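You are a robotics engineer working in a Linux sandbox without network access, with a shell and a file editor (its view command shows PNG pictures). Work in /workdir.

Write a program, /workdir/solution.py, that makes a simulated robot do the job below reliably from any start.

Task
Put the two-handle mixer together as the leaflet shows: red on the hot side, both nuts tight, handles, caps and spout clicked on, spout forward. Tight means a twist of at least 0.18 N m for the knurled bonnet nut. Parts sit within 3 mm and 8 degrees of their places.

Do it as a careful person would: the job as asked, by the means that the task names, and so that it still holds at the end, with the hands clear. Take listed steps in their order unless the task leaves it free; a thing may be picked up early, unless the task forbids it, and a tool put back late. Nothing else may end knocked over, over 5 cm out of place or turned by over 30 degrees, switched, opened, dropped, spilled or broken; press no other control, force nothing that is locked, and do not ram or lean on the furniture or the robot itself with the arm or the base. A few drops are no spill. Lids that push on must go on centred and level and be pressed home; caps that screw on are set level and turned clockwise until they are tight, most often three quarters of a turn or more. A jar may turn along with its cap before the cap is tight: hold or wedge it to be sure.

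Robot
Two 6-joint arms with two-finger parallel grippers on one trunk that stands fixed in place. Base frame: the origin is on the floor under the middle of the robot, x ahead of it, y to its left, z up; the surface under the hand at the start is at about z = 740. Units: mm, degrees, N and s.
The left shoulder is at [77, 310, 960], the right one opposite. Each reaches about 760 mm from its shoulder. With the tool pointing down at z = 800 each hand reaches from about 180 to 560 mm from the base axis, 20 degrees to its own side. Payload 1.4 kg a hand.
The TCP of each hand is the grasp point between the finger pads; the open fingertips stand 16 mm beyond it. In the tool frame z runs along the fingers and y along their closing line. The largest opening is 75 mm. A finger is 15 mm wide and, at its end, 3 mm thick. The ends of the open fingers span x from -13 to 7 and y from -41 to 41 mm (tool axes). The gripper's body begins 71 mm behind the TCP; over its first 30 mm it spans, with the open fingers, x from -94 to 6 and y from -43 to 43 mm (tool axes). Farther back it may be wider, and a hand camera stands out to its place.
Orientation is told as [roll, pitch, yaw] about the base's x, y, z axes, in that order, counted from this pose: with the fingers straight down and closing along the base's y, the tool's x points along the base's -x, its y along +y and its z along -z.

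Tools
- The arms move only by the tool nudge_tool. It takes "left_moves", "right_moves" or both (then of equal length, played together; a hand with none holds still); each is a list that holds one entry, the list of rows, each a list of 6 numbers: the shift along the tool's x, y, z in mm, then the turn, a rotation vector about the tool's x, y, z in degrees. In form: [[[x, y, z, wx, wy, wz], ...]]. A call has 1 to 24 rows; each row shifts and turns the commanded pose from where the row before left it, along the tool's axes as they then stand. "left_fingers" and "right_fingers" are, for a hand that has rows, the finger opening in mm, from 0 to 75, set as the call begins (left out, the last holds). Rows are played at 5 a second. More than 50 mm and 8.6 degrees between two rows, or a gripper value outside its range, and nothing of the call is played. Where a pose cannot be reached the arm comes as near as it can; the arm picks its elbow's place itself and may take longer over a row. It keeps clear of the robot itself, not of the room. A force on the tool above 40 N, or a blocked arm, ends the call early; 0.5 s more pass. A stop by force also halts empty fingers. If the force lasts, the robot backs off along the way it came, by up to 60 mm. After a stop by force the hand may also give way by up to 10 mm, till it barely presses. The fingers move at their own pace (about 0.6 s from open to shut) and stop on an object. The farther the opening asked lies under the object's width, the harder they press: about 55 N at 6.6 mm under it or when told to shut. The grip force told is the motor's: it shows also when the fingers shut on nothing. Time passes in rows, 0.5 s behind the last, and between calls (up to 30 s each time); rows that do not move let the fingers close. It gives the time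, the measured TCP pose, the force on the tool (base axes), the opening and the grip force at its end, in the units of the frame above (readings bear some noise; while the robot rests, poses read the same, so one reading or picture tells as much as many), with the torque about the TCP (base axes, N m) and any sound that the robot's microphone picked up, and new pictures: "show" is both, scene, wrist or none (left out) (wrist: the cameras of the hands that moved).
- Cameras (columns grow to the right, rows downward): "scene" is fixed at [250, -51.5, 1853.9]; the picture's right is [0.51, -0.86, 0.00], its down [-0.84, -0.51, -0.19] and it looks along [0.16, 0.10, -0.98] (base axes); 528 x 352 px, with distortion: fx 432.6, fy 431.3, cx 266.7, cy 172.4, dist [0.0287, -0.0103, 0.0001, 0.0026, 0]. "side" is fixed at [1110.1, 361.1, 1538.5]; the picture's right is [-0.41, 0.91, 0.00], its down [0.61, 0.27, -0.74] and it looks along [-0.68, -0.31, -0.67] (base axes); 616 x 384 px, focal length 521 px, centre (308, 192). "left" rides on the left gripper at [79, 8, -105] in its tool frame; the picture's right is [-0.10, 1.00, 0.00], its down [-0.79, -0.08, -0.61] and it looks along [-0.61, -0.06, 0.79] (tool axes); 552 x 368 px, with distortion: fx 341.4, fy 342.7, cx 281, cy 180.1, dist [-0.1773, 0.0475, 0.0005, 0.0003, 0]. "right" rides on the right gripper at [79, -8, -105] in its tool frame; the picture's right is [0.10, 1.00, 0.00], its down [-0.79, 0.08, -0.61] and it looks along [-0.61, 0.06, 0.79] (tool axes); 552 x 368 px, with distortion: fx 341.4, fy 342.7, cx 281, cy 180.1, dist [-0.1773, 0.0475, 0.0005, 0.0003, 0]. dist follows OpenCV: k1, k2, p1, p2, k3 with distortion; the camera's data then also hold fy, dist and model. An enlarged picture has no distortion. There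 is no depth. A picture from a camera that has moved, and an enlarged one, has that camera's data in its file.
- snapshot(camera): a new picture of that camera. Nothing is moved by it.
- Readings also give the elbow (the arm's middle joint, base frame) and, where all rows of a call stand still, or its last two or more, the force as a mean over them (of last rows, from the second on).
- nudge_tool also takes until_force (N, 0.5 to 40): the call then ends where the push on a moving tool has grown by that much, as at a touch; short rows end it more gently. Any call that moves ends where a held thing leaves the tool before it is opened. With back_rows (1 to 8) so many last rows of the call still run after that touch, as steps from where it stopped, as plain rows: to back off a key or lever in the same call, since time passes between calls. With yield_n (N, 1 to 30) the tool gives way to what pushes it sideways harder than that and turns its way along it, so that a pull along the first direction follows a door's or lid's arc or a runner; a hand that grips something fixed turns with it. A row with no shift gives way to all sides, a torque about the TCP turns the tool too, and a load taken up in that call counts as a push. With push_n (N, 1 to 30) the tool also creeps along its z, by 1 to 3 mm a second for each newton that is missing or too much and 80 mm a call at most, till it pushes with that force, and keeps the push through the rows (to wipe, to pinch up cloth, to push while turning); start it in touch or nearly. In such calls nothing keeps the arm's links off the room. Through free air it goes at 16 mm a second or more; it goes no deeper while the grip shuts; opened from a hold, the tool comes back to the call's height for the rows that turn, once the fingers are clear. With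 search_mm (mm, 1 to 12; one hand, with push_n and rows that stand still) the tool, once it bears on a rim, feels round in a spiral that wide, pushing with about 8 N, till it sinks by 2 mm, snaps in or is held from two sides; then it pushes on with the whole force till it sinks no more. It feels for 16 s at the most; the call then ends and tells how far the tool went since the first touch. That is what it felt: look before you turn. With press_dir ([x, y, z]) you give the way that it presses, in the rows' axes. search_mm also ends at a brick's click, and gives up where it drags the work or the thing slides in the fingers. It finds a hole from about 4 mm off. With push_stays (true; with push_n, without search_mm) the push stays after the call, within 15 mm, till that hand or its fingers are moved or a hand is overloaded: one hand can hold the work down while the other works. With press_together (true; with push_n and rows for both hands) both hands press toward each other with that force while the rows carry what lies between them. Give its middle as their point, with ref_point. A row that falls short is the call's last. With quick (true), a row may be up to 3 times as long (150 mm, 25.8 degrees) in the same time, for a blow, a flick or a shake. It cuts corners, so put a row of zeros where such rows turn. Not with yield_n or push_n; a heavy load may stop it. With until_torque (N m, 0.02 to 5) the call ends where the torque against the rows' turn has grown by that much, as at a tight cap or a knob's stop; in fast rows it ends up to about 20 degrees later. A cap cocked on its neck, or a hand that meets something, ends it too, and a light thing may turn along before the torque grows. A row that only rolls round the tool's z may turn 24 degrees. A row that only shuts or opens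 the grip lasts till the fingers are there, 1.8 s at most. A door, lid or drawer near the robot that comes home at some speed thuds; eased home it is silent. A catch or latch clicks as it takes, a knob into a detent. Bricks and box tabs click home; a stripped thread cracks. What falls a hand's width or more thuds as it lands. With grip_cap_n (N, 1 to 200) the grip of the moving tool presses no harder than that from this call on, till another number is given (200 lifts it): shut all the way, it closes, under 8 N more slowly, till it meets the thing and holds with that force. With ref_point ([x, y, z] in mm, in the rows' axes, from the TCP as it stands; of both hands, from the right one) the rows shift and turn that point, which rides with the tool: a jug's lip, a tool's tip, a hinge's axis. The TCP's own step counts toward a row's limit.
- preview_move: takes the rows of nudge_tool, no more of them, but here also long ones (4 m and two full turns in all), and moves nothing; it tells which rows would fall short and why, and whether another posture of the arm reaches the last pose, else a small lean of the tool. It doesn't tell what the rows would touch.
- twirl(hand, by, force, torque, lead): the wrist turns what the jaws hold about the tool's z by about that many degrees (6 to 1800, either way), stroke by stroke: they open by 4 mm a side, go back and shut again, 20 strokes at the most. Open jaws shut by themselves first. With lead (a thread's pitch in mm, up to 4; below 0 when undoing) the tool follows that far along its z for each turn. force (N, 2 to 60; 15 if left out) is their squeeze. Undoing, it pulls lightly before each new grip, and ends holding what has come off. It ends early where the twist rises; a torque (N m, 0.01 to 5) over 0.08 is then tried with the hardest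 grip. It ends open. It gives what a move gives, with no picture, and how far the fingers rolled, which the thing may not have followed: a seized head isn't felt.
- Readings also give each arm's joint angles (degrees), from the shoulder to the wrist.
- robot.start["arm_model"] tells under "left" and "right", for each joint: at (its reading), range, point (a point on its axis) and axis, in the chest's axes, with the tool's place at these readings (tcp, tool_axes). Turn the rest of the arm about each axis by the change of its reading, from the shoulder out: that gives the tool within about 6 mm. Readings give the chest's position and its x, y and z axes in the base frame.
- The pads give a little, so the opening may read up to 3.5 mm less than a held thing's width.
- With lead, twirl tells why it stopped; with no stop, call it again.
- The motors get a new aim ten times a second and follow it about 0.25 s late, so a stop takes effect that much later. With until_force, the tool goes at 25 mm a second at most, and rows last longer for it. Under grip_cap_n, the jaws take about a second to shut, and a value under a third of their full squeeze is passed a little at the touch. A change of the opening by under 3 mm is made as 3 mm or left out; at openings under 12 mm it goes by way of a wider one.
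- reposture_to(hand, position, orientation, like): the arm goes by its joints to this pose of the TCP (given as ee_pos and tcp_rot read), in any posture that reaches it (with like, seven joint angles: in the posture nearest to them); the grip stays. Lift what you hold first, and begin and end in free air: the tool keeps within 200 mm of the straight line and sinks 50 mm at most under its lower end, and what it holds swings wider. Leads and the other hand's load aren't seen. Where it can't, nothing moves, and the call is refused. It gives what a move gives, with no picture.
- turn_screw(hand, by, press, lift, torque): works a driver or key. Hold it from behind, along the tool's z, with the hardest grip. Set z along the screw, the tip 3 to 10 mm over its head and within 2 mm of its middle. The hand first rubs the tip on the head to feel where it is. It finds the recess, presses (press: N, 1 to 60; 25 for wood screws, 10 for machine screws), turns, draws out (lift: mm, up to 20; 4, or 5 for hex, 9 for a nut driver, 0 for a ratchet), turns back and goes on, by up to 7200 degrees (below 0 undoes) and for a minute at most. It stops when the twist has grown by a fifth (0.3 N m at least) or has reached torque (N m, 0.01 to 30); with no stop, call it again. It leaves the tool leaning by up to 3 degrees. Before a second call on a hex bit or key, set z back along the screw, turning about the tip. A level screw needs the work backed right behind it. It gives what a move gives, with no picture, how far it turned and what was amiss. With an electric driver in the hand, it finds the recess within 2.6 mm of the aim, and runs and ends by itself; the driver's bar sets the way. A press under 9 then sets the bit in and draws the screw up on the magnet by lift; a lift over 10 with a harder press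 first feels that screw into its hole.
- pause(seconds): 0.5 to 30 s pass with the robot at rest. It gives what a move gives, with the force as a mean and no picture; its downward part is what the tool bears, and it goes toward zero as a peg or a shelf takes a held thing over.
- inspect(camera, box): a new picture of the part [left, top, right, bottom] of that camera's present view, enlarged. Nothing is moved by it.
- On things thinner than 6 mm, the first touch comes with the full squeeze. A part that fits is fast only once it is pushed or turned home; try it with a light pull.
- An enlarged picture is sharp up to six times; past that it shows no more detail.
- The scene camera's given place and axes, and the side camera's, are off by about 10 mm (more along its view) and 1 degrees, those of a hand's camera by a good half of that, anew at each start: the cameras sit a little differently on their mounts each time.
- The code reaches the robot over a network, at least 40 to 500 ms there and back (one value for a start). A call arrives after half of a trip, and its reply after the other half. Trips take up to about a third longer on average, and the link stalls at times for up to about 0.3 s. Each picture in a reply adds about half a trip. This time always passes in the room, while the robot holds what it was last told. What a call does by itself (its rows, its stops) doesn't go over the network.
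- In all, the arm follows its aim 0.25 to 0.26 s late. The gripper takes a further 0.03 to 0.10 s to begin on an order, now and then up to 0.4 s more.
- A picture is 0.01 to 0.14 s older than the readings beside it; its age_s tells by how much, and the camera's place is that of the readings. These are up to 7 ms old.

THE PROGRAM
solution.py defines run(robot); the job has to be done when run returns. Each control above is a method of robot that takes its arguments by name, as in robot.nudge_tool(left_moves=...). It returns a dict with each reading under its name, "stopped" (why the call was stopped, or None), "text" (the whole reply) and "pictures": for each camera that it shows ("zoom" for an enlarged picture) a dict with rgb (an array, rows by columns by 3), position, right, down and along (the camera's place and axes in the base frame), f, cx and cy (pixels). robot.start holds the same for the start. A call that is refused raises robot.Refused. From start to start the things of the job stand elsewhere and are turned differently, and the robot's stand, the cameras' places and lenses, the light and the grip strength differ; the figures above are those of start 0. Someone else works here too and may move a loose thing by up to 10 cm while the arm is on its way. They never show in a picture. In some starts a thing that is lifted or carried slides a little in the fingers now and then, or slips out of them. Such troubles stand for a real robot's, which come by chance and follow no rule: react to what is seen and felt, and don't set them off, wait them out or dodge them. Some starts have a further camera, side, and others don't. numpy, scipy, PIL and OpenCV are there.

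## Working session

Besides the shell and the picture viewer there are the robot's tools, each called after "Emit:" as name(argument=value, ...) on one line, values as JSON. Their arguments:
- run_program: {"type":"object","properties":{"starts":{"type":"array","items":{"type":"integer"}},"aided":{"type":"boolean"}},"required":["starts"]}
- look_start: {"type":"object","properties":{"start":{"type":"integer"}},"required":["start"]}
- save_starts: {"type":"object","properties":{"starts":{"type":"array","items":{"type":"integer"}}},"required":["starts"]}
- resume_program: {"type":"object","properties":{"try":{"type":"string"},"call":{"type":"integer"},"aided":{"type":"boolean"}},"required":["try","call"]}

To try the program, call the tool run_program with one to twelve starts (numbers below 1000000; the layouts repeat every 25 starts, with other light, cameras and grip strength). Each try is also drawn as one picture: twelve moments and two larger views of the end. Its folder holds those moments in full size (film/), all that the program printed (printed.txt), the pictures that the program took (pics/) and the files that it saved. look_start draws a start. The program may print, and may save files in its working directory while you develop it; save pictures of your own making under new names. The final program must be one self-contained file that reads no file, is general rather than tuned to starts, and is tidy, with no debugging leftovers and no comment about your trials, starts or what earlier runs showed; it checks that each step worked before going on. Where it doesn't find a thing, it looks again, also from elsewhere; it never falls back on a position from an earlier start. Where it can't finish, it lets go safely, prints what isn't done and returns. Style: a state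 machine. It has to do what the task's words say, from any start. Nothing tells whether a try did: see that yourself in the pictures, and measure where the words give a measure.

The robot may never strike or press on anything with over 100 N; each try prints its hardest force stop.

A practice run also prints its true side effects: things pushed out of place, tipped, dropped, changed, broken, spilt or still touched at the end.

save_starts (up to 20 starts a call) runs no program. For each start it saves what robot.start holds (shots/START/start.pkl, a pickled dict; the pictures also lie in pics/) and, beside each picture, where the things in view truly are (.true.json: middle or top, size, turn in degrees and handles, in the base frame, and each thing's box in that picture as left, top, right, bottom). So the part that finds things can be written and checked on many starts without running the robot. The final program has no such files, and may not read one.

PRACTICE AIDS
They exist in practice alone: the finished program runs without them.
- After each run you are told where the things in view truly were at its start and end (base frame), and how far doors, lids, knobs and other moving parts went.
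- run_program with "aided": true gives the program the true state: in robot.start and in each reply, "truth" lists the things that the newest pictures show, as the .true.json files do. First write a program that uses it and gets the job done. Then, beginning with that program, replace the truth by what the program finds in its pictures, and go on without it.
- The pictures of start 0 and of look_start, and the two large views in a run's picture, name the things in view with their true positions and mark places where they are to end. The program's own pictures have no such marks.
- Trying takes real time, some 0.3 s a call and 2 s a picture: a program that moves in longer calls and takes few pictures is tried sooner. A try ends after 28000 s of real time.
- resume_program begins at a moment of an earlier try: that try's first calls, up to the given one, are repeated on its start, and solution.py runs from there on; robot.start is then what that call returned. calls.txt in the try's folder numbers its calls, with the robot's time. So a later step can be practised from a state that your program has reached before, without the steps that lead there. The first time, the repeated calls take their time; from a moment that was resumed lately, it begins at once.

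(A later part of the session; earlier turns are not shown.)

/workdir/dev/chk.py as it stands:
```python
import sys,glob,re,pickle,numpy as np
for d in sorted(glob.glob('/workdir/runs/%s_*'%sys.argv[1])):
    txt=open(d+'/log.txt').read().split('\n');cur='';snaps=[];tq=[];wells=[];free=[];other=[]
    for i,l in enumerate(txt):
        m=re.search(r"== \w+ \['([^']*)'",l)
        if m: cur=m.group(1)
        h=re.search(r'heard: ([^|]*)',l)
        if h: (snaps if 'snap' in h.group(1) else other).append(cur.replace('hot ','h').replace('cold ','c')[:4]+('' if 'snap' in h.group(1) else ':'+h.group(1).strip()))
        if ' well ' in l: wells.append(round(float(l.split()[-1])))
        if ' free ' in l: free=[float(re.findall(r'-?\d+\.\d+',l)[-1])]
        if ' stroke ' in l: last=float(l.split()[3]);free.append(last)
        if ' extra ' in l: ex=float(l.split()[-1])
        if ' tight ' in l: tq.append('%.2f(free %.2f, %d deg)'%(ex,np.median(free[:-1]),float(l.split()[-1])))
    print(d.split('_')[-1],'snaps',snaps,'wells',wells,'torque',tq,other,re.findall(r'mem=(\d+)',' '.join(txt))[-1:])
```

Emit:
run_program(starts=[417,418,419,420,421,422,423,424,426,427,428,430], aided=false)

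```text
start 417: the program ran to its end; ended at 1527 s after 1172 calls; force stops 0; side effects: none; picture: runs/069_start417/film.png
truly, at the start (base frame, mm): faucet body middle [500.0, 67.0, 783.0], turned -85.0 degrees; rubber seat middle [382.0, 187.0, 745.0], turned 121.0 degrees; hot cartridge middle [604.0, 335.0, 775.0], turned -93.0 degrees; cover bell middle [533.0, 399.0, 768.0], turned -93.0 degrees; rubber seat middle [445.0, -280.0, 749.0], turned -90.0 degrees; cold cartridge middle [600.0, -215.0, 775.0], turned -90.0 degrees; cover bell middle [525.0, -160.0, 768.0], turned -90.0 degrees; drain lift rod middle [600.0, 265.0, 794.0], turned -93.0 degrees; knurled bonnet nut middle [444.0, 316.0, 752.0], turned 3.0 degrees; red banded handle middle [526.0, 254.0, 759.0], turned -77.0 degrees; hot index cap middle [261.0, 344.0, 748.0], turned 106.0 degrees; knurled bonnet nut middle [380.0, -183.0, 748.0], turned 176.0 degrees; blue banded handle middle [525.0, -240.0, 759.0], turned -90.0 degrees; cold index cap middle [424.0, -125.0, 752.0], turned -31.0 degrees; faucet spout middle [564.0, -285.0, 801.0], turned -90.0 degrees; faucet tray middle [529.0, 339.0, 754.0], turned -93.0 degrees
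truly, at the end (base frame, mm): faucet body middle [298.0, 7.0, 783.0], turned -86.0 degrees; rubber seat middle [293.0, 82.0, 797.0], turned 87.0 degrees; hot cartridge middle [293.0, 82.0, 833.0], turned -141.0 degrees; cover bell middle [293.0, 83.0, 816.0], turned -155.0 degrees; cold cartridge middle [303.0, -69.0, 833.0], turned -48.0 degrees; cover bell middle [303.0, -69.0, 816.0], turned -62.0 degrees; drain lift rod middle [323.0, 7.0, 842.0], turned -121.0 degrees; knurled bonnet nut middle [293.0, 82.0, 827.0], turned -51.0 degrees; red banded handle middle [293.0, 82.0, 864.0], turned -49.0 degrees; hot index cap middle [293.0, 82.0, 881.0], turned 14.0 degrees; blue banded handle middle [303.0, -69.0, 864.0], turned -121.0 degrees; cold index cap middle [303.0, -69.0, 881.0], turned -16.0 degrees; faucet spout middle [264.0, 4.0, 850.0], turned -86.0 degrees; faucet tray middle [529.0, 339.0, 754.0], turned -94.0 degrees; faucet fittings tray middle [522.0, -219.0, 754.0], turned -91.0 degrees
The mixer is put together.
calls 1172 real 2506 s cpu 152

start 418: the program ran to its end; ended at 1927 s after 1456 calls; force stops 0; side effects: none; picture: runs/069_start418/film.png
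truly, at the start (base frame, mm): faucet body middle [517.0, 10.0, 783.0], turned -95.0 degrees; rubber seat middle [394.0, 147.0, 745.0], turned -125.0 degrees; hot cartridge middle [613.0, 286.0, 775.0], turned -90.0 degrees; cover bell middle [539.0, 346.0, 768.0], turned -90.0 degrees; rubber seat middle [445.0, -330.0, 749.0], turned -90.0 degrees; cold cartridge middle [600.0, -265.0, 775.0], turned -90.0 degrees; cover bell middle [525.0, -210.0, 768.0], turned -90.0 degrees; drain lift rod middle [613.0, 216.0, 794.0], turned -90.0 degrees; knurled bonnet nut middle [441.0, 274.0, 752.0], turned 127.0 degrees; red banded handle middle [556.0, 199.0, 759.0], turned 116.0 degrees; hot index cap middle [288.0, 326.0, 748.0], turned -94.0 degrees; knurled bonnet nut middle [342.0, -133.0, 748.0], turned 101.0 degrees; blue banded handle middle [525.0, -290.0, 759.0], turned -90.0 degrees; cold index cap middle [425.0, -276.0, 752.0], turned 86.0 degrees; faucet spout middle [564.0, -335.0, 801.0], turned -90.0 degrees; faucet fittings tray middle [525.0, -270.0, 754.0], turned -90.0 degrees
truly, at the end (base frame, mm): faucet body middle [296.0, 46.0, 783.0], turned -103.0 degrees; rubber seat middle [312.0, 120.0, 797.0], turned -104.0 degrees; hot cartridge middle [313.0, 120.0, 833.0], turned -123.0 degrees; cover bell middle [314.0, 120.0, 816.0], turned -122.0 degrees; rubber seat middle [279.0, -28.0, 797.0], turned -87.0 degrees; cold cartridge middle [279.0, -28.0, 833.0], turned -42.0 degrees; cover bell middle [279.0, -29.0, 816.0], turned -57.0 degrees; drain lift rod middle [319.0, 39.0, 842.0], turned -117.0 degrees; knurled bonnet nut middle [313.0, 120.0, 827.0], turned 87.0 degrees; red banded handle middle [313.0, 120.0, 864.0], turned 70.0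 degrees; hot index cap middle [313.0, 120.0, 881.0], turned -141.0 degrees; knurled bonnet nut middle [279.0, -28.0, 827.0], turned 117.0 degrees; blue banded handle middle [279.0, -28.0, 864.0], turned -118.0 degrees; cold index cap middle [279.0, -28.0, 881.0], turned 134.0 degrees; faucet spout middle [262.0, 54.0, 850.0], turned -103.0 degrees; faucet fittings tray middle [522.0, -269.0, 754.0], turned -91.0 degrees
Trouble: the hot seat does not go in.
Trouble: the hot seat does not go in.
The mixer is put together.
calls 1456 real 3109 s cpu 196

start 419: the program ran to its end; ended at 1487 s after 1198 calls; force stops 0; side effects: none; picture: runs/069_start419/film.png
truly, at the start (base frame, mm): faucet body middle [529.0, -125.0, 783.0], turned -151.0 degrees; rubber seat middle [434.0, 142.0, 749.0], turned 104.0 degrees; hot cartridge middle [600.0, 180.0, 775.0], turned -90.0 degrees; cover bell middle [525.0, 240.0, 768.0], turned -90.0 degrees; rubber seat middle [446.0, -427.0, 749.0], turned -90.0 degrees; cold cartridge middle [602.0, -363.0, 775.0], turned -90.0 degrees; cover bell middle [527.0, -307.0, 768.0], turned -90.0 degrees; drain lift rod middle [600.0, 110.0, 794.0], turned -90.0 degrees; knurled bonnet nut middle [377.0, 92.0, 748.0], turned -147.0 degrees; red banded handle middle [525.0, 160.0, 759.0], turned -90.0 degrees; hot index cap middle [362.0, 327.0, 748.0], turned -22.0 degrees; knurled bonnet nut middle [430.0, -288.0, 752.0], turned 164.0 degrees; blue banded handle middle [526.0, -387.0, 759.0], turned -90.0 degrees; cold index cap middle [383.0, -366.0, 748.0], turned 106.0 degrees; faucet spout middle [565.0, -433.0, 801.0], turned -90.0 degrees; faucet tray middle [525.0, 180.0, 754.0], turned -90.0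 degrees
truly, at the end (base frame, mm): faucet body middle [279.0, -52.0, 783.0], turned -93.0 degrees; rubber seat middle [282.0, 23.0, 797.0], turned 69.0 degrees; hot cartridge middle [283.0, 23.0, 833.0], turned -128.0 degrees; cover bell middle [282.0, 24.0, 816.0], turned -143.0 degrees; rubber seat middle [275.0, -128.0, 797.0], turned 8.0 degrees; cold cartridge middle [275.0, -128.0, 833.0], turned -53.0 degrees; cover bell middle [275.0, -129.0, 816.0], turned -53.0 degrees; drain lift rod middle [302.0, -55.0, 842.0], turned -119.0 degrees; knurled bonnet nut middle [283.0, 23.0, 827.0], turned 166.0 degrees; red banded handle middle [283.0, 23.0, 864.0], turned -158.0 degrees; hot index cap middle [283.0, 23.0, 881.0], turned -76.0 degrees; knurled bonnet nut middle [275.0, -128.0, 827.0], turned -166.0 degrees; blue banded handle middle [275.0, -128.0, 864.0], turned -128.0 degrees; cold index cap middle [275.0, -128.0, 881.0], turned 158.0 degrees; faucet spout middle [244.0, -51.0, 850.0], turned -93.0 degrees; faucet fittings tray middle [523.0, -366.0, 754.0], turned -91.0 degrees
Trouble: the fingers did not close cleanly on the hot cap.
The mixer is put together.
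calls 1198 real 2490 s cpu 160

start 420: the program ran to its end; ended at 2115 s after 1202 calls; force stops 0; side effects: none; picture: runs/069_start420/film.png
truly, at the start (base frame, mm): faucet body middle [521.0, -73.0, 783.0], turned 47.0 degrees; rubber seat middle [376.0, 102.0, 745.0], turned -23.0 degrees; hot cartridge middle [600.0, 180.0, 775.0], turned -90.0 degrees; cover bell middle [525.0, 240.0, 768.0], turned -90.0 degrees; rubber seat middle [445.0, -430.0, 749.0], turned -90.0 degrees; cold cartridge middle [600.0, -365.0, 775.0], turned -90.0 degrees; cover bell middle [525.0, -310.0, 768.0], turned -90.0 degrees; drain lift rod middle [600.0, 110.0, 794.0], turned -90.0 degrees; knurled bonnet nut middle [293.0, 200.0, 748.0], turned 154.0 degrees; red banded handle middle [512.0, 154.0, 759.0], turned 81.0 degrees; hot index cap middle [370.0, 236.0, 748.0], turned -109.0 degrees; knurled bonnet nut middle [383.0, -335.0, 748.0], turned 7.0 degrees; blue banded handle middle [525.0, -390.0, 759.0], turned -90.0 degrees; cold index cap middle [466.0, -240.0, 748.0], turned 147.0 degrees; faucet spout middle [564.0, -435.0, 801.0], turned -90.0 degrees; faucet fittings tray middle [525.0, -370.0, 754.0], turned -90.0 degrees
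truly, at the end (base frame, mm): faucet body middle [289.0, -3.0, 783.0], turned -89.0 degrees; rubber seat middle [287.0, 73.0, 797.0], turned -41.0 degrees; hot cartridge middle [287.0, 73.0, 833.0], turned -124.0 degrees; cover bell middle [286.0, 74.0, 816.0], turned -139.0 degrees; cold cartridge middle [290.0, -78.0, 833.0], turned -48.0 degrees; cover bell middle [290.0, -79.0, 816.0], turned -48.0 degrees; drain lift rod middle [311.0, -3.0, 842.0], turned -104.0 degrees; red banded handle middle [287.0, 73.0, 864.0], turned 62.0 degrees; hot index cap middle [287.0, 73.0, 881.0], turned -144.0 degrees; knurled bonnet nut middle [290.0, -79.0, 827.0], turned 40.0 degrees; blue banded handle middle [290.0, -78.0, 864.0], turned -124.0 degrees; cold index cap middle [290.0, -78.0, 881.0], turned 115.0 degrees; faucet spout middle [254.0, -3.0, 850.0], turned -89.0 degrees; faucet fittings tray middle [521.0, -368.0, 754.0], turned -90.0 degrees; faucet tray middle [525.0, 180.0, 754.0], turned -90.0 degrees
The mixer is put together.
calls 1202 real 3221 s cpu 159

start 421: the program ran to its end; ended at 2426 s after 1396 calls; force stops 1, the hardest at 40 N; side effects: none; picture: runs/069_start421/film.png
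truly, at the start (base frame, mm): faucet body middle [523.0, -106.0, 783.0], turned 41.0 degrees; rubber seat middle [395.0, 205.0, 745.0], turned -110.0 degrees; hot cartridge middle [600.0, 180.0, 775.0], turned -90.0 degrees; cover bell middle [525.0, 240.0, 768.0], turned -90.0 degrees; rubber seat middle [445.0, -430.0, 749.0], turned -90.0 degrees; cold cartridge middle [600.0, -365.0, 775.0], turned -90.0 degrees; cover bell middle [525.0, -310.0, 768.0], turned -90.0 degrees; drain lift rod middle [600.0, 110.0, 794.0], turned -90.0 degrees; knurled bonnet nut middle [379.0, 67.0, 748.0], turned -114.0 degrees; red banded handle middle [498.0, 131.0, 759.0], turned 38.0 degrees; hot index cap middle [425.0, 321.0, 748.0], turned -113.0 degrees; knurled bonnet nut middle [440.0, -347.0, 752.0], turned 157.0 degrees; blue banded handle middle [525.0, -390.0, 759.0], turned -90.0 degrees; cold index cap middle [381.0, -341.0, 748.0], turned -93.0 degrees; faucet spout middle [564.0, -435.0, 801.0], turned -90.0 degrees; faucet fittings tray middle [525.0, -370.0, 754.0], turned -90.0 degrees
truly, at the end (base frame, mm): faucet body middle [274.0, -16.0, 783.0], turned -90.0 degrees; rubber seat middle [273.0, 59.0, 797.0], turned -159.0 degrees; hot cartridge middle [273.0, 59.0, 833.0], turned -125.0 degrees; cover bell middle [273.0, 60.0, 816.0], turned -140.0 degrees; rubber seat middle [275.0, -92.0, 797.0], turned 17.0 degrees; cold cartridge middle [274.0, -92.0, 833.0], turned -40.0 degrees; cover bell middle [275.0, -93.0, 816.0], turned -8.0 degrees; drain lift rod middle [297.0, -16.0, 842.0], turned -85.0 degrees; knurled bonnet nut middle [273.0, 60.0, 827.0], turned -156.0 degrees; red banded handle middle [273.0, 59.0, 864.0], turned 3.0 degrees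; hot index cap middle [273.0, 59.0, 881.0], turned -148.0 degrees; knurled bonnet nut middle [274.0, -92.0, 827.0], turned -146.0 degrees; blue banded handle middle [274.0, -92.0, 864.0], turned 146.0 degrees; cold index cap middle [274.0, -92.0, 881.0], turned -43.0 degrees; faucet spout middle [239.0, -17.0, 850.0], turned -89.0 degrees; faucet fittings tray middle [522.0, -369.0, 754.0], turned -90.0 degrees
Trouble: the fingers did not close cleanly on the hot seat.
Trouble: the cold bell is not where it was.
Trouble: the right hand was stopped on its way.
The mixer is put together.
calls 1396 real 3560 s cpu 248

start 422: the program ran to its end; ended at 1568 s after 1210 calls; force stops 0; side effects: none; picture: runs/069_start422/film.png
truly, at the start (base frame, mm): faucet body middle [554.0, -4.0, 783.0], turned 58.0 degrees; rubber seat middle [387.0, 299.0, 745.0], turned -69.0 degrees; hot cartridge middle [599.0, 265.0, 775.0], turned -102.0 degrees; cover bell middle [538.0, 339.0, 768.0], turned -102.0 degrees; rubber seat middle [445.0, -330.0, 749.0], turned -90.0 degrees; cold cartridge middle [600.0, -265.0, 775.0], turned -90.0 degrees; cover bell middle [525.0, -210.0, 768.0], turned -90.0 degrees; drain lift rod middle [584.0, 196.0, 794.0], turned -102.0 degrees; knurled bonnet nut middle [441.0, 303.0, 752.0], turned -135.0 degrees; red banded handle middle [462.0, 234.0, 759.0], turned 163.0 degrees; hot index cap middle [396.0, 361.0, 748.0], turned 141.0 degrees; knurled bonnet nut middle [462.0, -240.0, 752.0], turned 31.0 degrees; blue banded handle middle [525.0, -290.0, 759.0], turned -90.0 degrees; cold index cap middle [395.0, -278.0, 750.0], turned 101.0 degrees; faucet spout middle [564.0, -335.0, 801.0], turned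 -90.0 degrees; faucet fittings tray middle [525.0, -270.0, 754.0], turned -90.0 degrees
truly, at the end (base frame, mm): faucet body middle [312.0, -6.0, 783.0], turned -85.0 degrees; rubber seat middle [305.0, 69.0, 797.0], turned -114.0 degrees; hot cartridge middle [305.0, 69.0, 833.0], turned -145.0 degrees; cover bell middle [305.0, 70.0, 816.0], turned -148.0 degrees; rubber seat middle [319.0, -82.0, 797.0], turned -89.0 degrees; cold cartridge middle [319.0, -82.0, 833.0], turned -44.0 degrees; cover bell middle [320.0, -81.0, 816.0], turned -59.0 degrees; drain lift rod middle [336.0, -6.0, 842.0], turned -110.0 degrees; knurled bonnet nut middle [306.0, 70.0, 827.0], turned 173.0 degrees; red banded handle middle [305.0, 69.0, 864.0], turned 119.0 degrees; hot index cap middle [305.0, 69.0, 881.0], turned 98.0 degrees; knurled bonnet nut middle [319.0, -82.0, 827.0], turned 84.0 degrees; blue banded handle middle [319.0, -82.0, 864.0], turned -119.0 degrees; cold index cap middle [319.0, -82.0, 881.0], turned 147.0 degrees; faucet spout middle [278.0, -10.0, 850.0], turned -84.0 degrees; faucet tray middle [525.0, 280.0, 754.0], turned -102.0 degrees
The mixer is put together.
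calls 1210 real 2631 s cpu 156

start 423: the program ran to its end; ended at 1757 s after 1128 calls; force stops 0; side effects: none; picture: runs/069_start423/film.png
truly, at the start (base frame, mm): faucet body middle [513.0, -91.0, 783.0], turned -96.0 degrees; rubber seat middle [375.0, 200.0, 745.0], turned -147.0 degrees; hot cartridge middle [600.0, 180.0, 775.0], turned -90.0 degrees; cover bell middle [525.0, 240.0, 768.0], turned -90.0 degrees; rubber seat middle [445.0, -430.0, 749.0], turned -90.0 degrees; cold cartridge middle [600.0, -365.0, 775.0], turned -90.0 degrees; cover bell middle [525.0, -310.0, 768.0], turned -90.0 degrees; drain lift rod middle [600.0, 110.0, 794.0], turned -90.0 degrees; knurled bonnet nut middle [389.0, 36.0, 748.0], turned 36.0 degrees; red banded handle middle [525.0, 160.0, 759.0], turned -90.0 degrees; hot index cap middle [398.0, 300.0, 748.0], turned -3.0 degrees; knurled bonnet nut middle [440.0, -383.0, 752.0], turned 46.0 degrees; blue banded handle middle [525.0, -390.0, 759.0], turned -90.0 degrees; cold index cap middle [395.0, -259.0, 750.0], turned -112.0 degrees; faucet spout middle [564.0, -435.0, 801.0], turned -90.0 degrees; faucet fittings tray middle [525.0, -370.0, 754.0], turned -90.0 degrees
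truly, at the end (base frame, mm): faucet body middle [260.0, -23.0, 783.0], turned -85.0 degrees; rubber seat middle [255.0, 53.0, 797.0], turned 173.0 degrees; hot cartridge middle [255.0, 53.0, 833.0], turned -131.0 degrees; cover bell middle [254.0, 53.0, 816.0], turned -146.0 degrees; rubber seat middle [267.0, -98.0, 797.0], turned 17.0 degrees; cold cartridge middle [267.0, -98.0, 833.0], turned -45.0 degrees; cover bell middle [267.0, -98.0, 816.0], turned -45.0 degrees; drain lift rod middle [284.0, -22.0, 842.0], turned -101.0 degrees; knurled bonnet nut middle [254.0, 53.0, 827.0], turned 0.0 degrees; red banded handle middle [255.0, 53.0, 864.0], turned -160.0 degrees; hot index cap middle [255.0, 53.0, 881.0], turned -14.0 degrees; knurled bonnet nut middle [267.0, -98.0, 827.0], turned 52.0 degrees; blue banded handle middle [267.0, -98.0, 864.0], turned -120.0 degrees; cold index cap middle [267.0, -98.0, 881.0], turned -46.0 degrees; faucet spout middle [226.0, -26.0, 850.0], turned -85.0 degrees; faucet fittings tray middle [524.0, -369.0, 754.0], turned -90.0 degrees
The mixer is put together.
calls 1128 real 2784 s cpu 141

start 424: the program ran to its end; ended at 1415 s after 1132 calls; force stops 0; side effects: none; picture: runs/069_start424/film.png
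truly, at the start (base frame, mm): faucet body middle [518.0, 21.0, 783.0], turned -94.0 degrees; rubber seat middle [416.0, 182.0, 749.0], turned 2.0 degrees; hot cartridge middle [600.0, 280.0, 775.0], turned -90.0 degrees; cover bell middle [525.0, 340.0, 768.0], turned -90.0 degrees; rubber seat middle [445.0, -330.0, 749.0], turned -90.0 degrees; cold cartridge middle [600.0, -265.0, 775.0], turned -90.0 degrees; cover bell middle [525.0, -210.0, 768.0], turned -90.0 degrees; drain lift rod middle [600.0, 210.0, 794.0], turned -90.0 degrees; knurled bonnet nut middle [425.0, 288.0, 752.0], turned -30.0 degrees; red banded handle middle [506.0, 227.0, 759.0], turned 172.0 degrees; hot index cap middle [304.0, 295.0, 748.0], turned 63.0 degrees; knurled bonnet nut middle [403.0, -139.0, 748.0], turned 28.0 degrees; blue banded handle middle [525.0, -290.0, 759.0], turned -90.0 degrees; cold index cap middle [381.0, -280.0, 748.0], turned 41.0 degrees; faucet spout middle [564.0, -335.0, 801.0], turned -90.0 degrees; faucet fittings tray middle [525.0, -270.0, 754.0], turned -90.0 degrees
truly, at the end (base frame, mm): faucet body middle [308.0, 3.0, 783.0], turned -103.0 degrees; hot cartridge middle [326.0, 77.0, 833.0], turned -134.0 degrees; cover bell middle [325.0, 77.0, 816.0], turned -134.0 degrees; cold cartridge middle [290.0, -71.0, 833.0], turned -44.0 degrees; cover bell middle [290.0, -72.0, 816.0], turned -59.0 degrees; drain lift rod middle [330.0, -2.0, 842.0], turned -118.0 degrees; knurled bonnet nut middle [325.0, 77.0, 827.0], turned -83.0 degrees; red banded handle middle [326.0, 77.0, 864.0], turned 144.0 degrees; hot index cap middle [326.0, 77.0, 881.0], turned 19.0 degrees; knurled bonnet nut middle [290.0, -71.0, 827.0], turned -25.0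 degrees; blue banded handle middle [290.0, -71.0, 864.0], turned -119.0 degrees; cold index cap middle [290.0, -71.0, 881.0], turned 87.0 degrees; faucet spout middle [274.0, 11.0, 850.0], turned -103.0 degrees; faucet tray middle [525.0, 280.0, 754.0], turned -90.0 degrees; faucet fittings tray middle [522.0, -269.0, 754.0], turned -90.0 degrees
The mixer is put together.
calls 1132 real 2435 s cpu 143

start 426: the program ran to its end; ended at 1851 s after 1144 calls; force stops 0; side effects: none; picture: runs/069_start426/film.png
truly, at the start (base frame, mm): faucet body middle [540.0, -10.0, 783.0], turned -99.0 degrees; rubber seat middle [396.0, 196.0, 745.0], turned 156.0 degrees; hot cartridge middle [600.0, 280.0, 775.0], turned -90.0 degrees; cover bell middle [525.0, 340.0, 768.0], turned -90.0 degrees; rubber seat middle [445.0, -330.0, 749.0], turned -90.0 degrees; cold cartridge middle [600.0, -265.0, 775.0], turned -90.0 degrees; cover bell middle [525.0, -210.0, 768.0], turned -90.0 degrees; drain lift rod middle [600.0, 210.0, 794.0], turned -90.0 degrees; knurled bonnet nut middle [450.0, 280.0, 752.0], turned -90.0 degrees; red banded handle middle [530.0, 185.0, 759.0], turned -111.0 degrees; hot index cap middle [418.0, 357.0, 752.0], turned -177.0 degrees; knurled bonnet nut middle [450.0, -270.0, 752.0], turned -90.0 degrees; blue banded handle middle [525.0, -290.0, 759.0], turned -90.0 degrees; cold index cap middle [404.0, -132.0, 748.0], turned -98.0 degrees; faucet spout middle [564.0, -335.0, 801.0], turned -90.0 degrees; faucet tray middle [525.0, 280.0, 754.0], turned -90.0 degrees
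truly, at the end (base frame, mm): faucet body middle [307.0, -4.0, 783.0], turned -104.0 degrees; rubber seat middle [326.0, 69.0, 797.0], turned 111.0 degrees; hot cartridge middle [326.0, 70.0, 833.0], turned -135.0 degrees; cover bell middle [326.0, 70.0, 816.0], turned -135.0 degrees; rubber seat middle [289.0, -77.0, 797.0], turned -89.0 degrees; cold cartridge middle [289.0, -77.0, 833.0], turned -45.0 degrees; cover bell middle [289.0, -77.0, 816.0], turned -57.0 degrees; drain lift rod middle [332.0, -9.0, 842.0], turned -120.0 degrees; knurled bonnet nut middle [326.0, 70.0, 827.0], turned -158.0 degrees; red banded handle middle [326.0, 70.0, 864.0], turned -170.0 degrees; hot index cap middle [326.0, 70.0, 881.0], turned 124.0 degrees; knurled bonnet nut middle [289.0, -77.0, 827.0], turned -53.0 degrees; blue banded handle middle [289.0, -77.0, 864.0], turned -117.0 degrees; cold index cap middle [289.0, -77.0, 881.0], turned -110.0 degrees; faucet spout middle [274.0, 5.0, 850.0], turned -104.0 degrees; faucet tray middle [525.0, 279.0, 754.0], turned -90.0 degrees
The mixer is put together.
calls 1144 real 2883 s cpu 149

start 427: the program ran to its end; ended at 1625 s after 1211 calls; force stops 1, the hardest at 40 N; side effects: none; picture: runs/069_start427/film.png
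truly, at the start (base frame, mm): faucet body middle [515.0, 19.0, 783.0], turned -96.0 degrees; rubber seat middle [395.0, 251.0, 745.0], turned 8.0 degrees; hot cartridge middle [600.0, 280.0, 775.0], turned -90.0 degrees; cover bell middle [525.0, 340.0, 768.0], turned -90.0 degrees; rubber seat middle [445.0, -330.0, 749.0], turned -90.0 degrees; cold cartridge middle [600.0, -265.0, 775.0], turned -90.0 degrees; cover bell middle [525.0, -210.0, 768.0], turned -90.0 degrees; drain lift rod middle [600.0, 210.0, 794.0], turned -90.0 degrees; knurled bonnet nut middle [381.0, 190.0, 748.0], turned 0.0 degrees; red banded handle middle [496.0, 196.0, 759.0], turned -94.0 degrees; hot index cap middle [405.0, 411.0, 748.0], turned -12.0 degrees; knurled bonnet nut middle [382.0, -175.0, 748.0], turned -101.0 degrees; blue banded handle middle [525.0, -290.0, 759.0], turned -90.0 degrees; cold index cap middle [473.0, -150.0, 749.0], turned 100.0 degrees; faucet spout middle [564.0, -335.0, 801.0], turned -90.0 degrees; faucet tray middle [525.0, 280.0, 754.0], turned -90.0 degrees
truly, at the end (base frame, mm): faucet body middle [304.0, -10.0, 783.0], turned -95.0 degrees; rubber seat middle [310.0, 66.0, 797.0], turned -40.0 degrees; hot cartridge middle [310.0, 66.0, 833.0], turned -134.0 degrees; cover bell middle [310.0, 67.0, 816.0], turned -134.0 degrees; rubber seat middle [297.0, -85.0, 797.0], turned -90.0 degrees; cold cartridge middle [298.0, -85.0, 833.0], turned -44.0 degrees; cover bell middle [298.0, -86.0, 816.0], turned -59.0 degrees; drain lift rod middle [325.0, -11.0, 842.0], turned -109.0 degrees; knurled bonnet nut middle [310.0, 66.0, 827.0], turned -37.0 degrees; red banded handle middle [310.0, 66.0, 864.0], turned -63.0 degrees; hot index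 cap middle [310.0, 66.0, 881.0], turned -131.0 degrees; knurled bonnet nut middle [298.0, -85.0, 827.0], turned -80.0 degrees; blue banded handle middle [298.0, -85.0, 864.0], turned -119.0 degrees; cold index cap middle [298.0, -85.0, 881.0], turned 56.0 degrees; faucet spout middle [269.0, -7.0, 850.0], turned -94.0 degrees; faucet tray middle [525.0, 280.0, 754.0], turned -90.0 degrees
The mixer is put together.
calls 1211 real 2674 s cpu 155

start 428: the program ran to its end; ended at 1519 s after 1178 calls; force stops 0; side effects: none; picture: runs/069_start428/film.png
truly, at the start (base frame, mm): faucet body middle [544.0, 4.0, 783.0], turned -119.0 degrees; rubber seat middle [378.0, 278.0, 745.0], turned -34.0 degrees; hot cartridge middle [600.0, 280.0, 775.0], turned -90.0 degrees; cover bell middle [525.0, 340.0, 768.0], turned -90.0 degrees; rubber seat middle [445.0, -330.0, 749.0], turned -90.0 degrees; cold cartridge middle [600.0, -265.0, 775.0], turned -90.0 degrees; cover bell middle [525.0, -210.0, 768.0], turned -90.0 degrees; drain lift rod middle [600.0, 210.0, 794.0], turned -90.0 degrees; knurled bonnet nut middle [375.0, 220.0, 748.0], turned 0.0 degrees; red banded handle middle [477.0, 245.0, 759.0], turned 153.0 degrees; hot index cap middle [290.0, 350.0, 748.0], turned 129.0 degrees; knurled bonnet nut middle [389.0, -168.0, 748.0], turned 163.0 degrees; blue banded handle middle [525.0, -290.0, 759.0], turned -90.0 degrees; cold index cap middle [457.0, -241.0, 752.0], turned 37.0 degrees; faucet spout middle [564.0, -335.0, 801.0], turned -90.0 degrees; faucet tray middle [525.0, 280.0, 754.0], turned -90.0 degrees
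truly, at the end (base frame, mm): faucet body middle [300.0, -5.0, 783.0], turned -93.0 degrees; rubber seat middle [304.0, 71.0, 797.0], turned -77.0 degrees; hot cartridge middle [304.0, 71.0, 833.0], turned -132.0 degrees; cover bell middle [304.0, 72.0, 816.0], turned -133.0 degrees; rubber seat middle [297.0, -81.0, 797.0], turned -81.0 degrees; cold cartridge middle [297.0, -80.0, 833.0], turned -43.0 degrees; cover bell middle [297.0, -81.0, 816.0], turned -57.0 degrees; drain lift rod middle [324.0, -7.0, 842.0], turned -108.0 degrees; knurled bonnet nut middle [304.0, 71.0, 827.0], turned -36.0 degrees; red banded handle middle [304.0, 71.0, 864.0], turned 110.0 degrees; hot index cap middle [304.0, 71.0, 881.0], turned 71.0 degrees; knurled bonnet nut middle [297.0, -81.0, 827.0], turned -155.0 degrees; blue banded handle middle [297.0, -80.0, 864.0], turned -117.0 degrees; cold index cap middle [297.0, -80.0, 881.0], turned 70.0 degrees; faucet spout middle [266.0, -3.0, 850.0], turned -93.0 degrees; faucet tray middle [525.0, 280.0, 754.0], turned -90.0 degrees
The mixer is put together.
calls 1178 real 2503 s cpu 154

start 430: the program ran to its end; ended at 1743 s after 1150 calls; force stops 0; side effects: none; picture: runs/069_start430/film.png
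truly, at the start (base frame, mm): faucet body middle [521.0, -7.0, 783.0], turned -95.0 degrees; rubber seat middle [442.0, 161.0, 745.0], turned 7.0 degrees; hot cartridge middle [600.0, 280.0, 775.0], turned -90.0 degrees; cover bell middle [525.0, 340.0, 768.0], turned -90.0 degrees; rubber seat middle [445.0, -330.0, 749.0], turned -90.0 degrees; cold cartridge middle [600.0, -265.0, 775.0], turned -90.0 degrees; cover bell middle [525.0, -210.0, 768.0], turned -90.0 degrees; drain lift rod middle [600.0, 210.0, 794.0], turned -90.0 degrees; knurled bonnet nut middle [450.0, 280.0, 752.0], turned -90.0 degrees; red banded handle middle [508.0, 186.0, 759.0], turned 44.0 degrees; hot index cap middle [343.0, 310.0, 748.0], turned -31.0 degrees; knurled bonnet nut middle [427.0, -252.0, 752.0], turned -9.0 degrees; blue banded handle middle [525.0, -290.0, 759.0], turned -90.0 degrees; cold index cap middle [384.0, -129.0, 748.0], turned 22.0 degrees; faucet spout middle [564.0, -335.0, 801.0], turned -90.0 degrees; faucet tray middle [525.0, 280.0, 754.0], turned -90.0 degrees
truly, at the end (base frame, mm): faucet body middle [299.0, 12.0, 783.0], turned -104.0 degrees; hot cartridge middle [318.0, 85.0, 833.0], turned -134.0 degrees; cover bell middle [318.0, 86.0, 816.0], turned -135.0 degrees; cold cartridge middle [280.0, -62.0, 833.0], turned -44.0 degrees; cover bell middle [280.0, -62.0, 816.0], turned -59.0 degrees; drain lift rod middle [321.0, 6.0, 842.0], turned -119.0 degrees; knurled bonnet nut middle [318.0, 86.0, 827.0], turned -163.0 degrees; red banded handle middle [318.0, 85.0, 864.0], turned -15.0 degrees; hot index cap middle [318.0, 85.0, 881.0], turned -76.0 degrees; knurled bonnet nut middle [280.0, -62.0, 827.0], turned 30.0 degrees;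 blue banded handle middle [280.0, -62.0, 864.0], turned -119.0 degrees; cold index cap middle [280.0, -62.0, 881.0], turned 38.0 degrees; faucet spout middle [266.0, 20.0, 850.0], turned -104.0 degrees; faucet tray middle [524.0, 280.0, 754.0], turned -90.0 degrees; faucet fittings tray middle [522.0, -269.0, 754.0], turned -91.0 degrees
The mixer is put together.
calls 1150 real 2789 s cpu 147
```

```bash
cd /workdir; python3 dev/chk.py 069 | cut -c1-330; echo; grep -n -i "stop" runs/069_start421/log.txt | cut -c1-260 | head; echo; grep -n -i "stop" runs/069_start427/log.txt | cut -c1-260 | head -20
```

```text
start417 snaps ['hhan', 'chan', 'hcap', 'ccap', 'spou'] wells [25, 1, 29, 0] torque ['0.38(free 0.08, 1090 deg)', '0.42(free 0.09, 1093 deg)'] [] ['294']
start418 snaps ['hhan', 'chan', 'hcap', 'ccap', 'spou'] wells [35, 34, 34, 2, 27, 1] torque ['0.40(free 0.10, 1091 deg)', '0.46(free 0.08, 1100 deg)'] [] ['353']
start419 snaps ['hhan', 'chan', 'hcap', 'ccap', 'spou'] wells [22, 0, 36, 1] torque ['0.42(free 0.09, 1098 deg)', '0.39(free 0.10, 1101 deg)'] [] ['289']
start420 snaps ['hhan', 'chan', 'hcap', 'ccap', 'spou'] wells [28, 0, 35, 1] torque ['0.43(free 0.08, 1092 deg)', '0.48(free 0.09, 1091 deg)'] [] ['287']
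start421 snaps ['hhan', 'chan', 'hcap', 'ccap', 'spou'] wells [33, 30, 1, 36, 0] torque ['0.37(free 0.08, 1095 deg)', '0.59(free 0.08, 1090 deg)'] [] ['343']
start422 snaps ['hhan', 'chan', 'hcap', 'ccap', 'spou'] wells [39, 1, 33, 1] torque ['0.37(free 0.08, 1101 deg)', '0.42(free 0.10, 1106 deg)'] [] ['286']
start423 snaps ['hhan', 'chan', 'hcap', 'ccap', 'spou'] wells [33, 0, 33, 0] torque ['0.46(free 0.10, 1088 deg)', '0.43(free 0.13, 1100 deg)'] [] ['285']
start424 snaps ['hhan', 'chan', 'hcap', 'ccap', 'spou'] wells [49, 2, 43, 1] torque ['0.46(free 0.09, 1097 deg)', '0.42(free 0.07, 1097 deg)'] [] ['291']
start426 snaps ['hhan', 'chan', 'hcap', 'ccap', 'spou'] wells [37, 1, 61, 1] torque ['0.39(free 0.09, 1105 deg)', '0.43(free 0.10, 1091 deg)'] [] ['280']
start427 snaps ['hhan', 'chan', 'hcap', 'ccap', 'spou'] wells [24, 0, 23, 0] torque ['0.42(free 0.11, 1101 deg)', '0.38(free 0.08, 1090 deg)'] [] ['288']
start428 snaps ['hhan', 'chan', 'hcap', 'ccap', 'spou'] wells [29, 1, 36, 1] torque ['0.45(free 0.10, 1096 deg)', '0.39(free 0.09, 1091 deg)'] [] ['287']
start430 snaps ['hhan', 'chan', 'hcap', 'ccap', 'spou'] wells [32, 0, 39, 1] torque ['0.42(free 0.09, 1110 deg)', '0.36(free 0.07, 1091 deg)'] [] ['288']

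170:   [231] nudge_tool: stopped in row 1 (left hand): the force on the tool passed its limit at 40 N (the readings are from after the stop); the commanded pose is now the measured one
436:   [586] nudge_tool: stopped in row 12 (left hand): the torque grew by the amount asked; the commanded pose is now the measured one
508:   [700] nudge_tool: stopped in row 12 (right hand): the torque grew by the amount asked; the commanded pose is now the measured one
729:   [960] nudge_tool: stopped in row 6 (right hand): the held thing left the tool; the commanded pose is now the measured one
730:Trouble: the right hand was stopped on its way.

366:   [524] nudge_tool: stopped in row 13 (left hand): the torque grew by the amount asked; the commanded pose is now the measured one
438:   [648] nudge_tool: stopped in row 12 (right hand): the torque grew by the amount asked; the commanded pose is now the measured one
761:   [1055] nudge_tool: stopped in row 4 (right hand): the force on the tool passed its limit at 40 N (the readings are from after the stop); the commanded pose is now the measured one
```

```bash
cd /workdir; grep -n "==\|Trouble\|grip\|shut" runs/069_start418/log.txt | head -60 | cut -c1-200
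```

```text
1:0 == SURVEY ['hot seat'] t=0 real=0 cpu=0 mem=97
2:0 == CALIBRATE ['hot seat'] t=0 real=0 cpu=0 mem=97
4:1 == SURVEY ['hot seat'] t=0 real=1 cpu=1 mem=203
5:1 == CALIBRATE ['hot seat'] t=0 real=1 cpu=1 mem=203
7:2 == SURVEY ['hot seat'] t=0 real=2 cpu=1 mem=203
16:19 == STUDY ['hot seat'] t=0 real=17 cpu=6 mem=222
27:30 == SURVEY ['hot seat'] t=47 real=63 cpu=11 mem=222
36:48 == HAUL ['hot seat'] t=52 real=82 cpu=15 mem=278
86:105 == SURVEY ['hot seat'] t=132 real=197 cpu=17 mem=279
95:124 == STUDY ['hot seat'] t=137 real=214 cpu=21 mem=282
98:127 == SURVEY ['hot seat'] t=158 real=230 cpu=22 mem=282
109:147 == SEARCH ['hot seat'] t=179 real=261 cpu=28 mem=335
126:156 == FETCH ['hot seat'] t=209 real=303 cpu=35 mem=335
137:163    shut 15.2 7.4
141:166 == OFFER ['hot seat'] t=228 real=325 cpu=37 mem=336
145:171 == INSERT ['hot seat'] t=237 real=345 cpu=40 mem=336
212:Trouble: the hot seat does not go in.
213:274 == RECOVER ['hot seat'] t=346 real=502 cpu=45 mem=336
217:277 == SURVEY ['hot seat'] t=350 real=507 cpu=45 mem=336
226:296 == OFFER ['hot seat'] t=356 real=536 cpu=50 mem=346
230:301 == INSERT ['hot seat'] t=374 real=563 cpu=52 mem=346
300:Trouble: the hot seat does not go in.
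301:410 == RECOVER ['hot seat'] t=488 real=732 cpu=57 mem=346
305:413 == SURVEY ['hot seat'] t=492 real=738 cpu=57 mem=347
314:432 == OFFER ['hot seat'] t=499 real=765 cpu=61 mem=347
315:432 == SET_DOWN ['hot seat'] t=499 real=765 cpu=61 mem=347
319:437 == SURVEY ['hot seat'] t=520 real=786 cpu=62 mem=347
328:455 == SEARCH ['hot seat'] t=524 real=803 cpu=65 mem=347
345:465 == FETCH ['hot seat'] t=563 real=842 cpu=70 mem=347
352:472    shut 15.2 6.9
356:475 == OFFER ['hot seat'] t=579 real=860 cpu=71 mem=347
360:480 == INSERT ['hot seat'] t=589 real=880 cpu=73 mem=347
370:495 == FASTEN ['hot seat'] t=607 real=903 cpu=74 mem=347
371:495 == CHECK ['hot seat'] t=607 real=903 cpu=74 mem=347
375:501 == ADVANCE ['hot seat'] t=623 real=920 cpu=75 mem=347
376:501 == SURVEY ['cold seat'] t=623 real=920 cpu=75 mem=347
387:520 == FETCH ['cold seat'] t=640 real=948 cpu=81 mem=347
397:529    shut 15.2 10.8
401:532 == OFFER ['cold seat'] t=659 real=969 cpu=81 mem=347
405:537 == INSERT ['cold seat'] t=669 real=989 cpu=84 mem=347
415:553 == FASTEN ['cold seat'] t=688 real=1018 cpu=85 mem=347
416:553 == CHECK ['cold seat'] t=688 real=1018 cpu=85 mem=347
420:559 == ADVANCE ['cold seat'] t=704 real=1035 cpu=86 mem=347
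421:559 == SURVEY ['hot cartridge'] t=704 real=1035 cpu=86 mem=347
429:576 == FETCH ['hot cartridge'] t=704 real=1047 cpu=89 mem=347
437:584    shut 10.7 53.9
441:587 == OFFER ['hot cartridge'] t=730 real=1074 cpu=90 mem=347
445:592 == INSERT ['hot cartridge'] t=740 real=1093 cpu=92 mem=347
460:611 == FASTEN ['hot cartridge'] t=762 real=1128 cpu=93 mem=348
461:611 == CHECK ['hot cartridge'] t=762 real=1128 cpu=93 mem=348
466:616 == ADVANCE ['hot cartridge'] t=768 real=1138 cpu=94 mem=348
467:616 == SURVEY ['cold cartridge'] t=768 real=1138 cpu=94 mem=348
475:635 == FETCH ['cold cartridge'] t=776 real=1157 cpu=98 mem=348
483:644    shut 10.7 54.2
487:647 == OFFER ['cold cartridge'] t=804 real=1184 cpu=99 mem=348
491:653 == INSERT ['cold cartridge'] t=815 real=1203 cpu=100 mem=348
506:675 == FASTEN ['cold cartridge'] t=840 real=1235 cpu=101 mem=348
507:675 == CHECK ['cold cartridge'] t=840 real=1235 cpu=101 mem=348
512:680 == ADVANCE ['cold cartridge'] t=846 real=1245 cpu=103 mem=348
513:680 == SURVEY ['hot nut'] t=846 real=1245 cpu=103 mem=348
```

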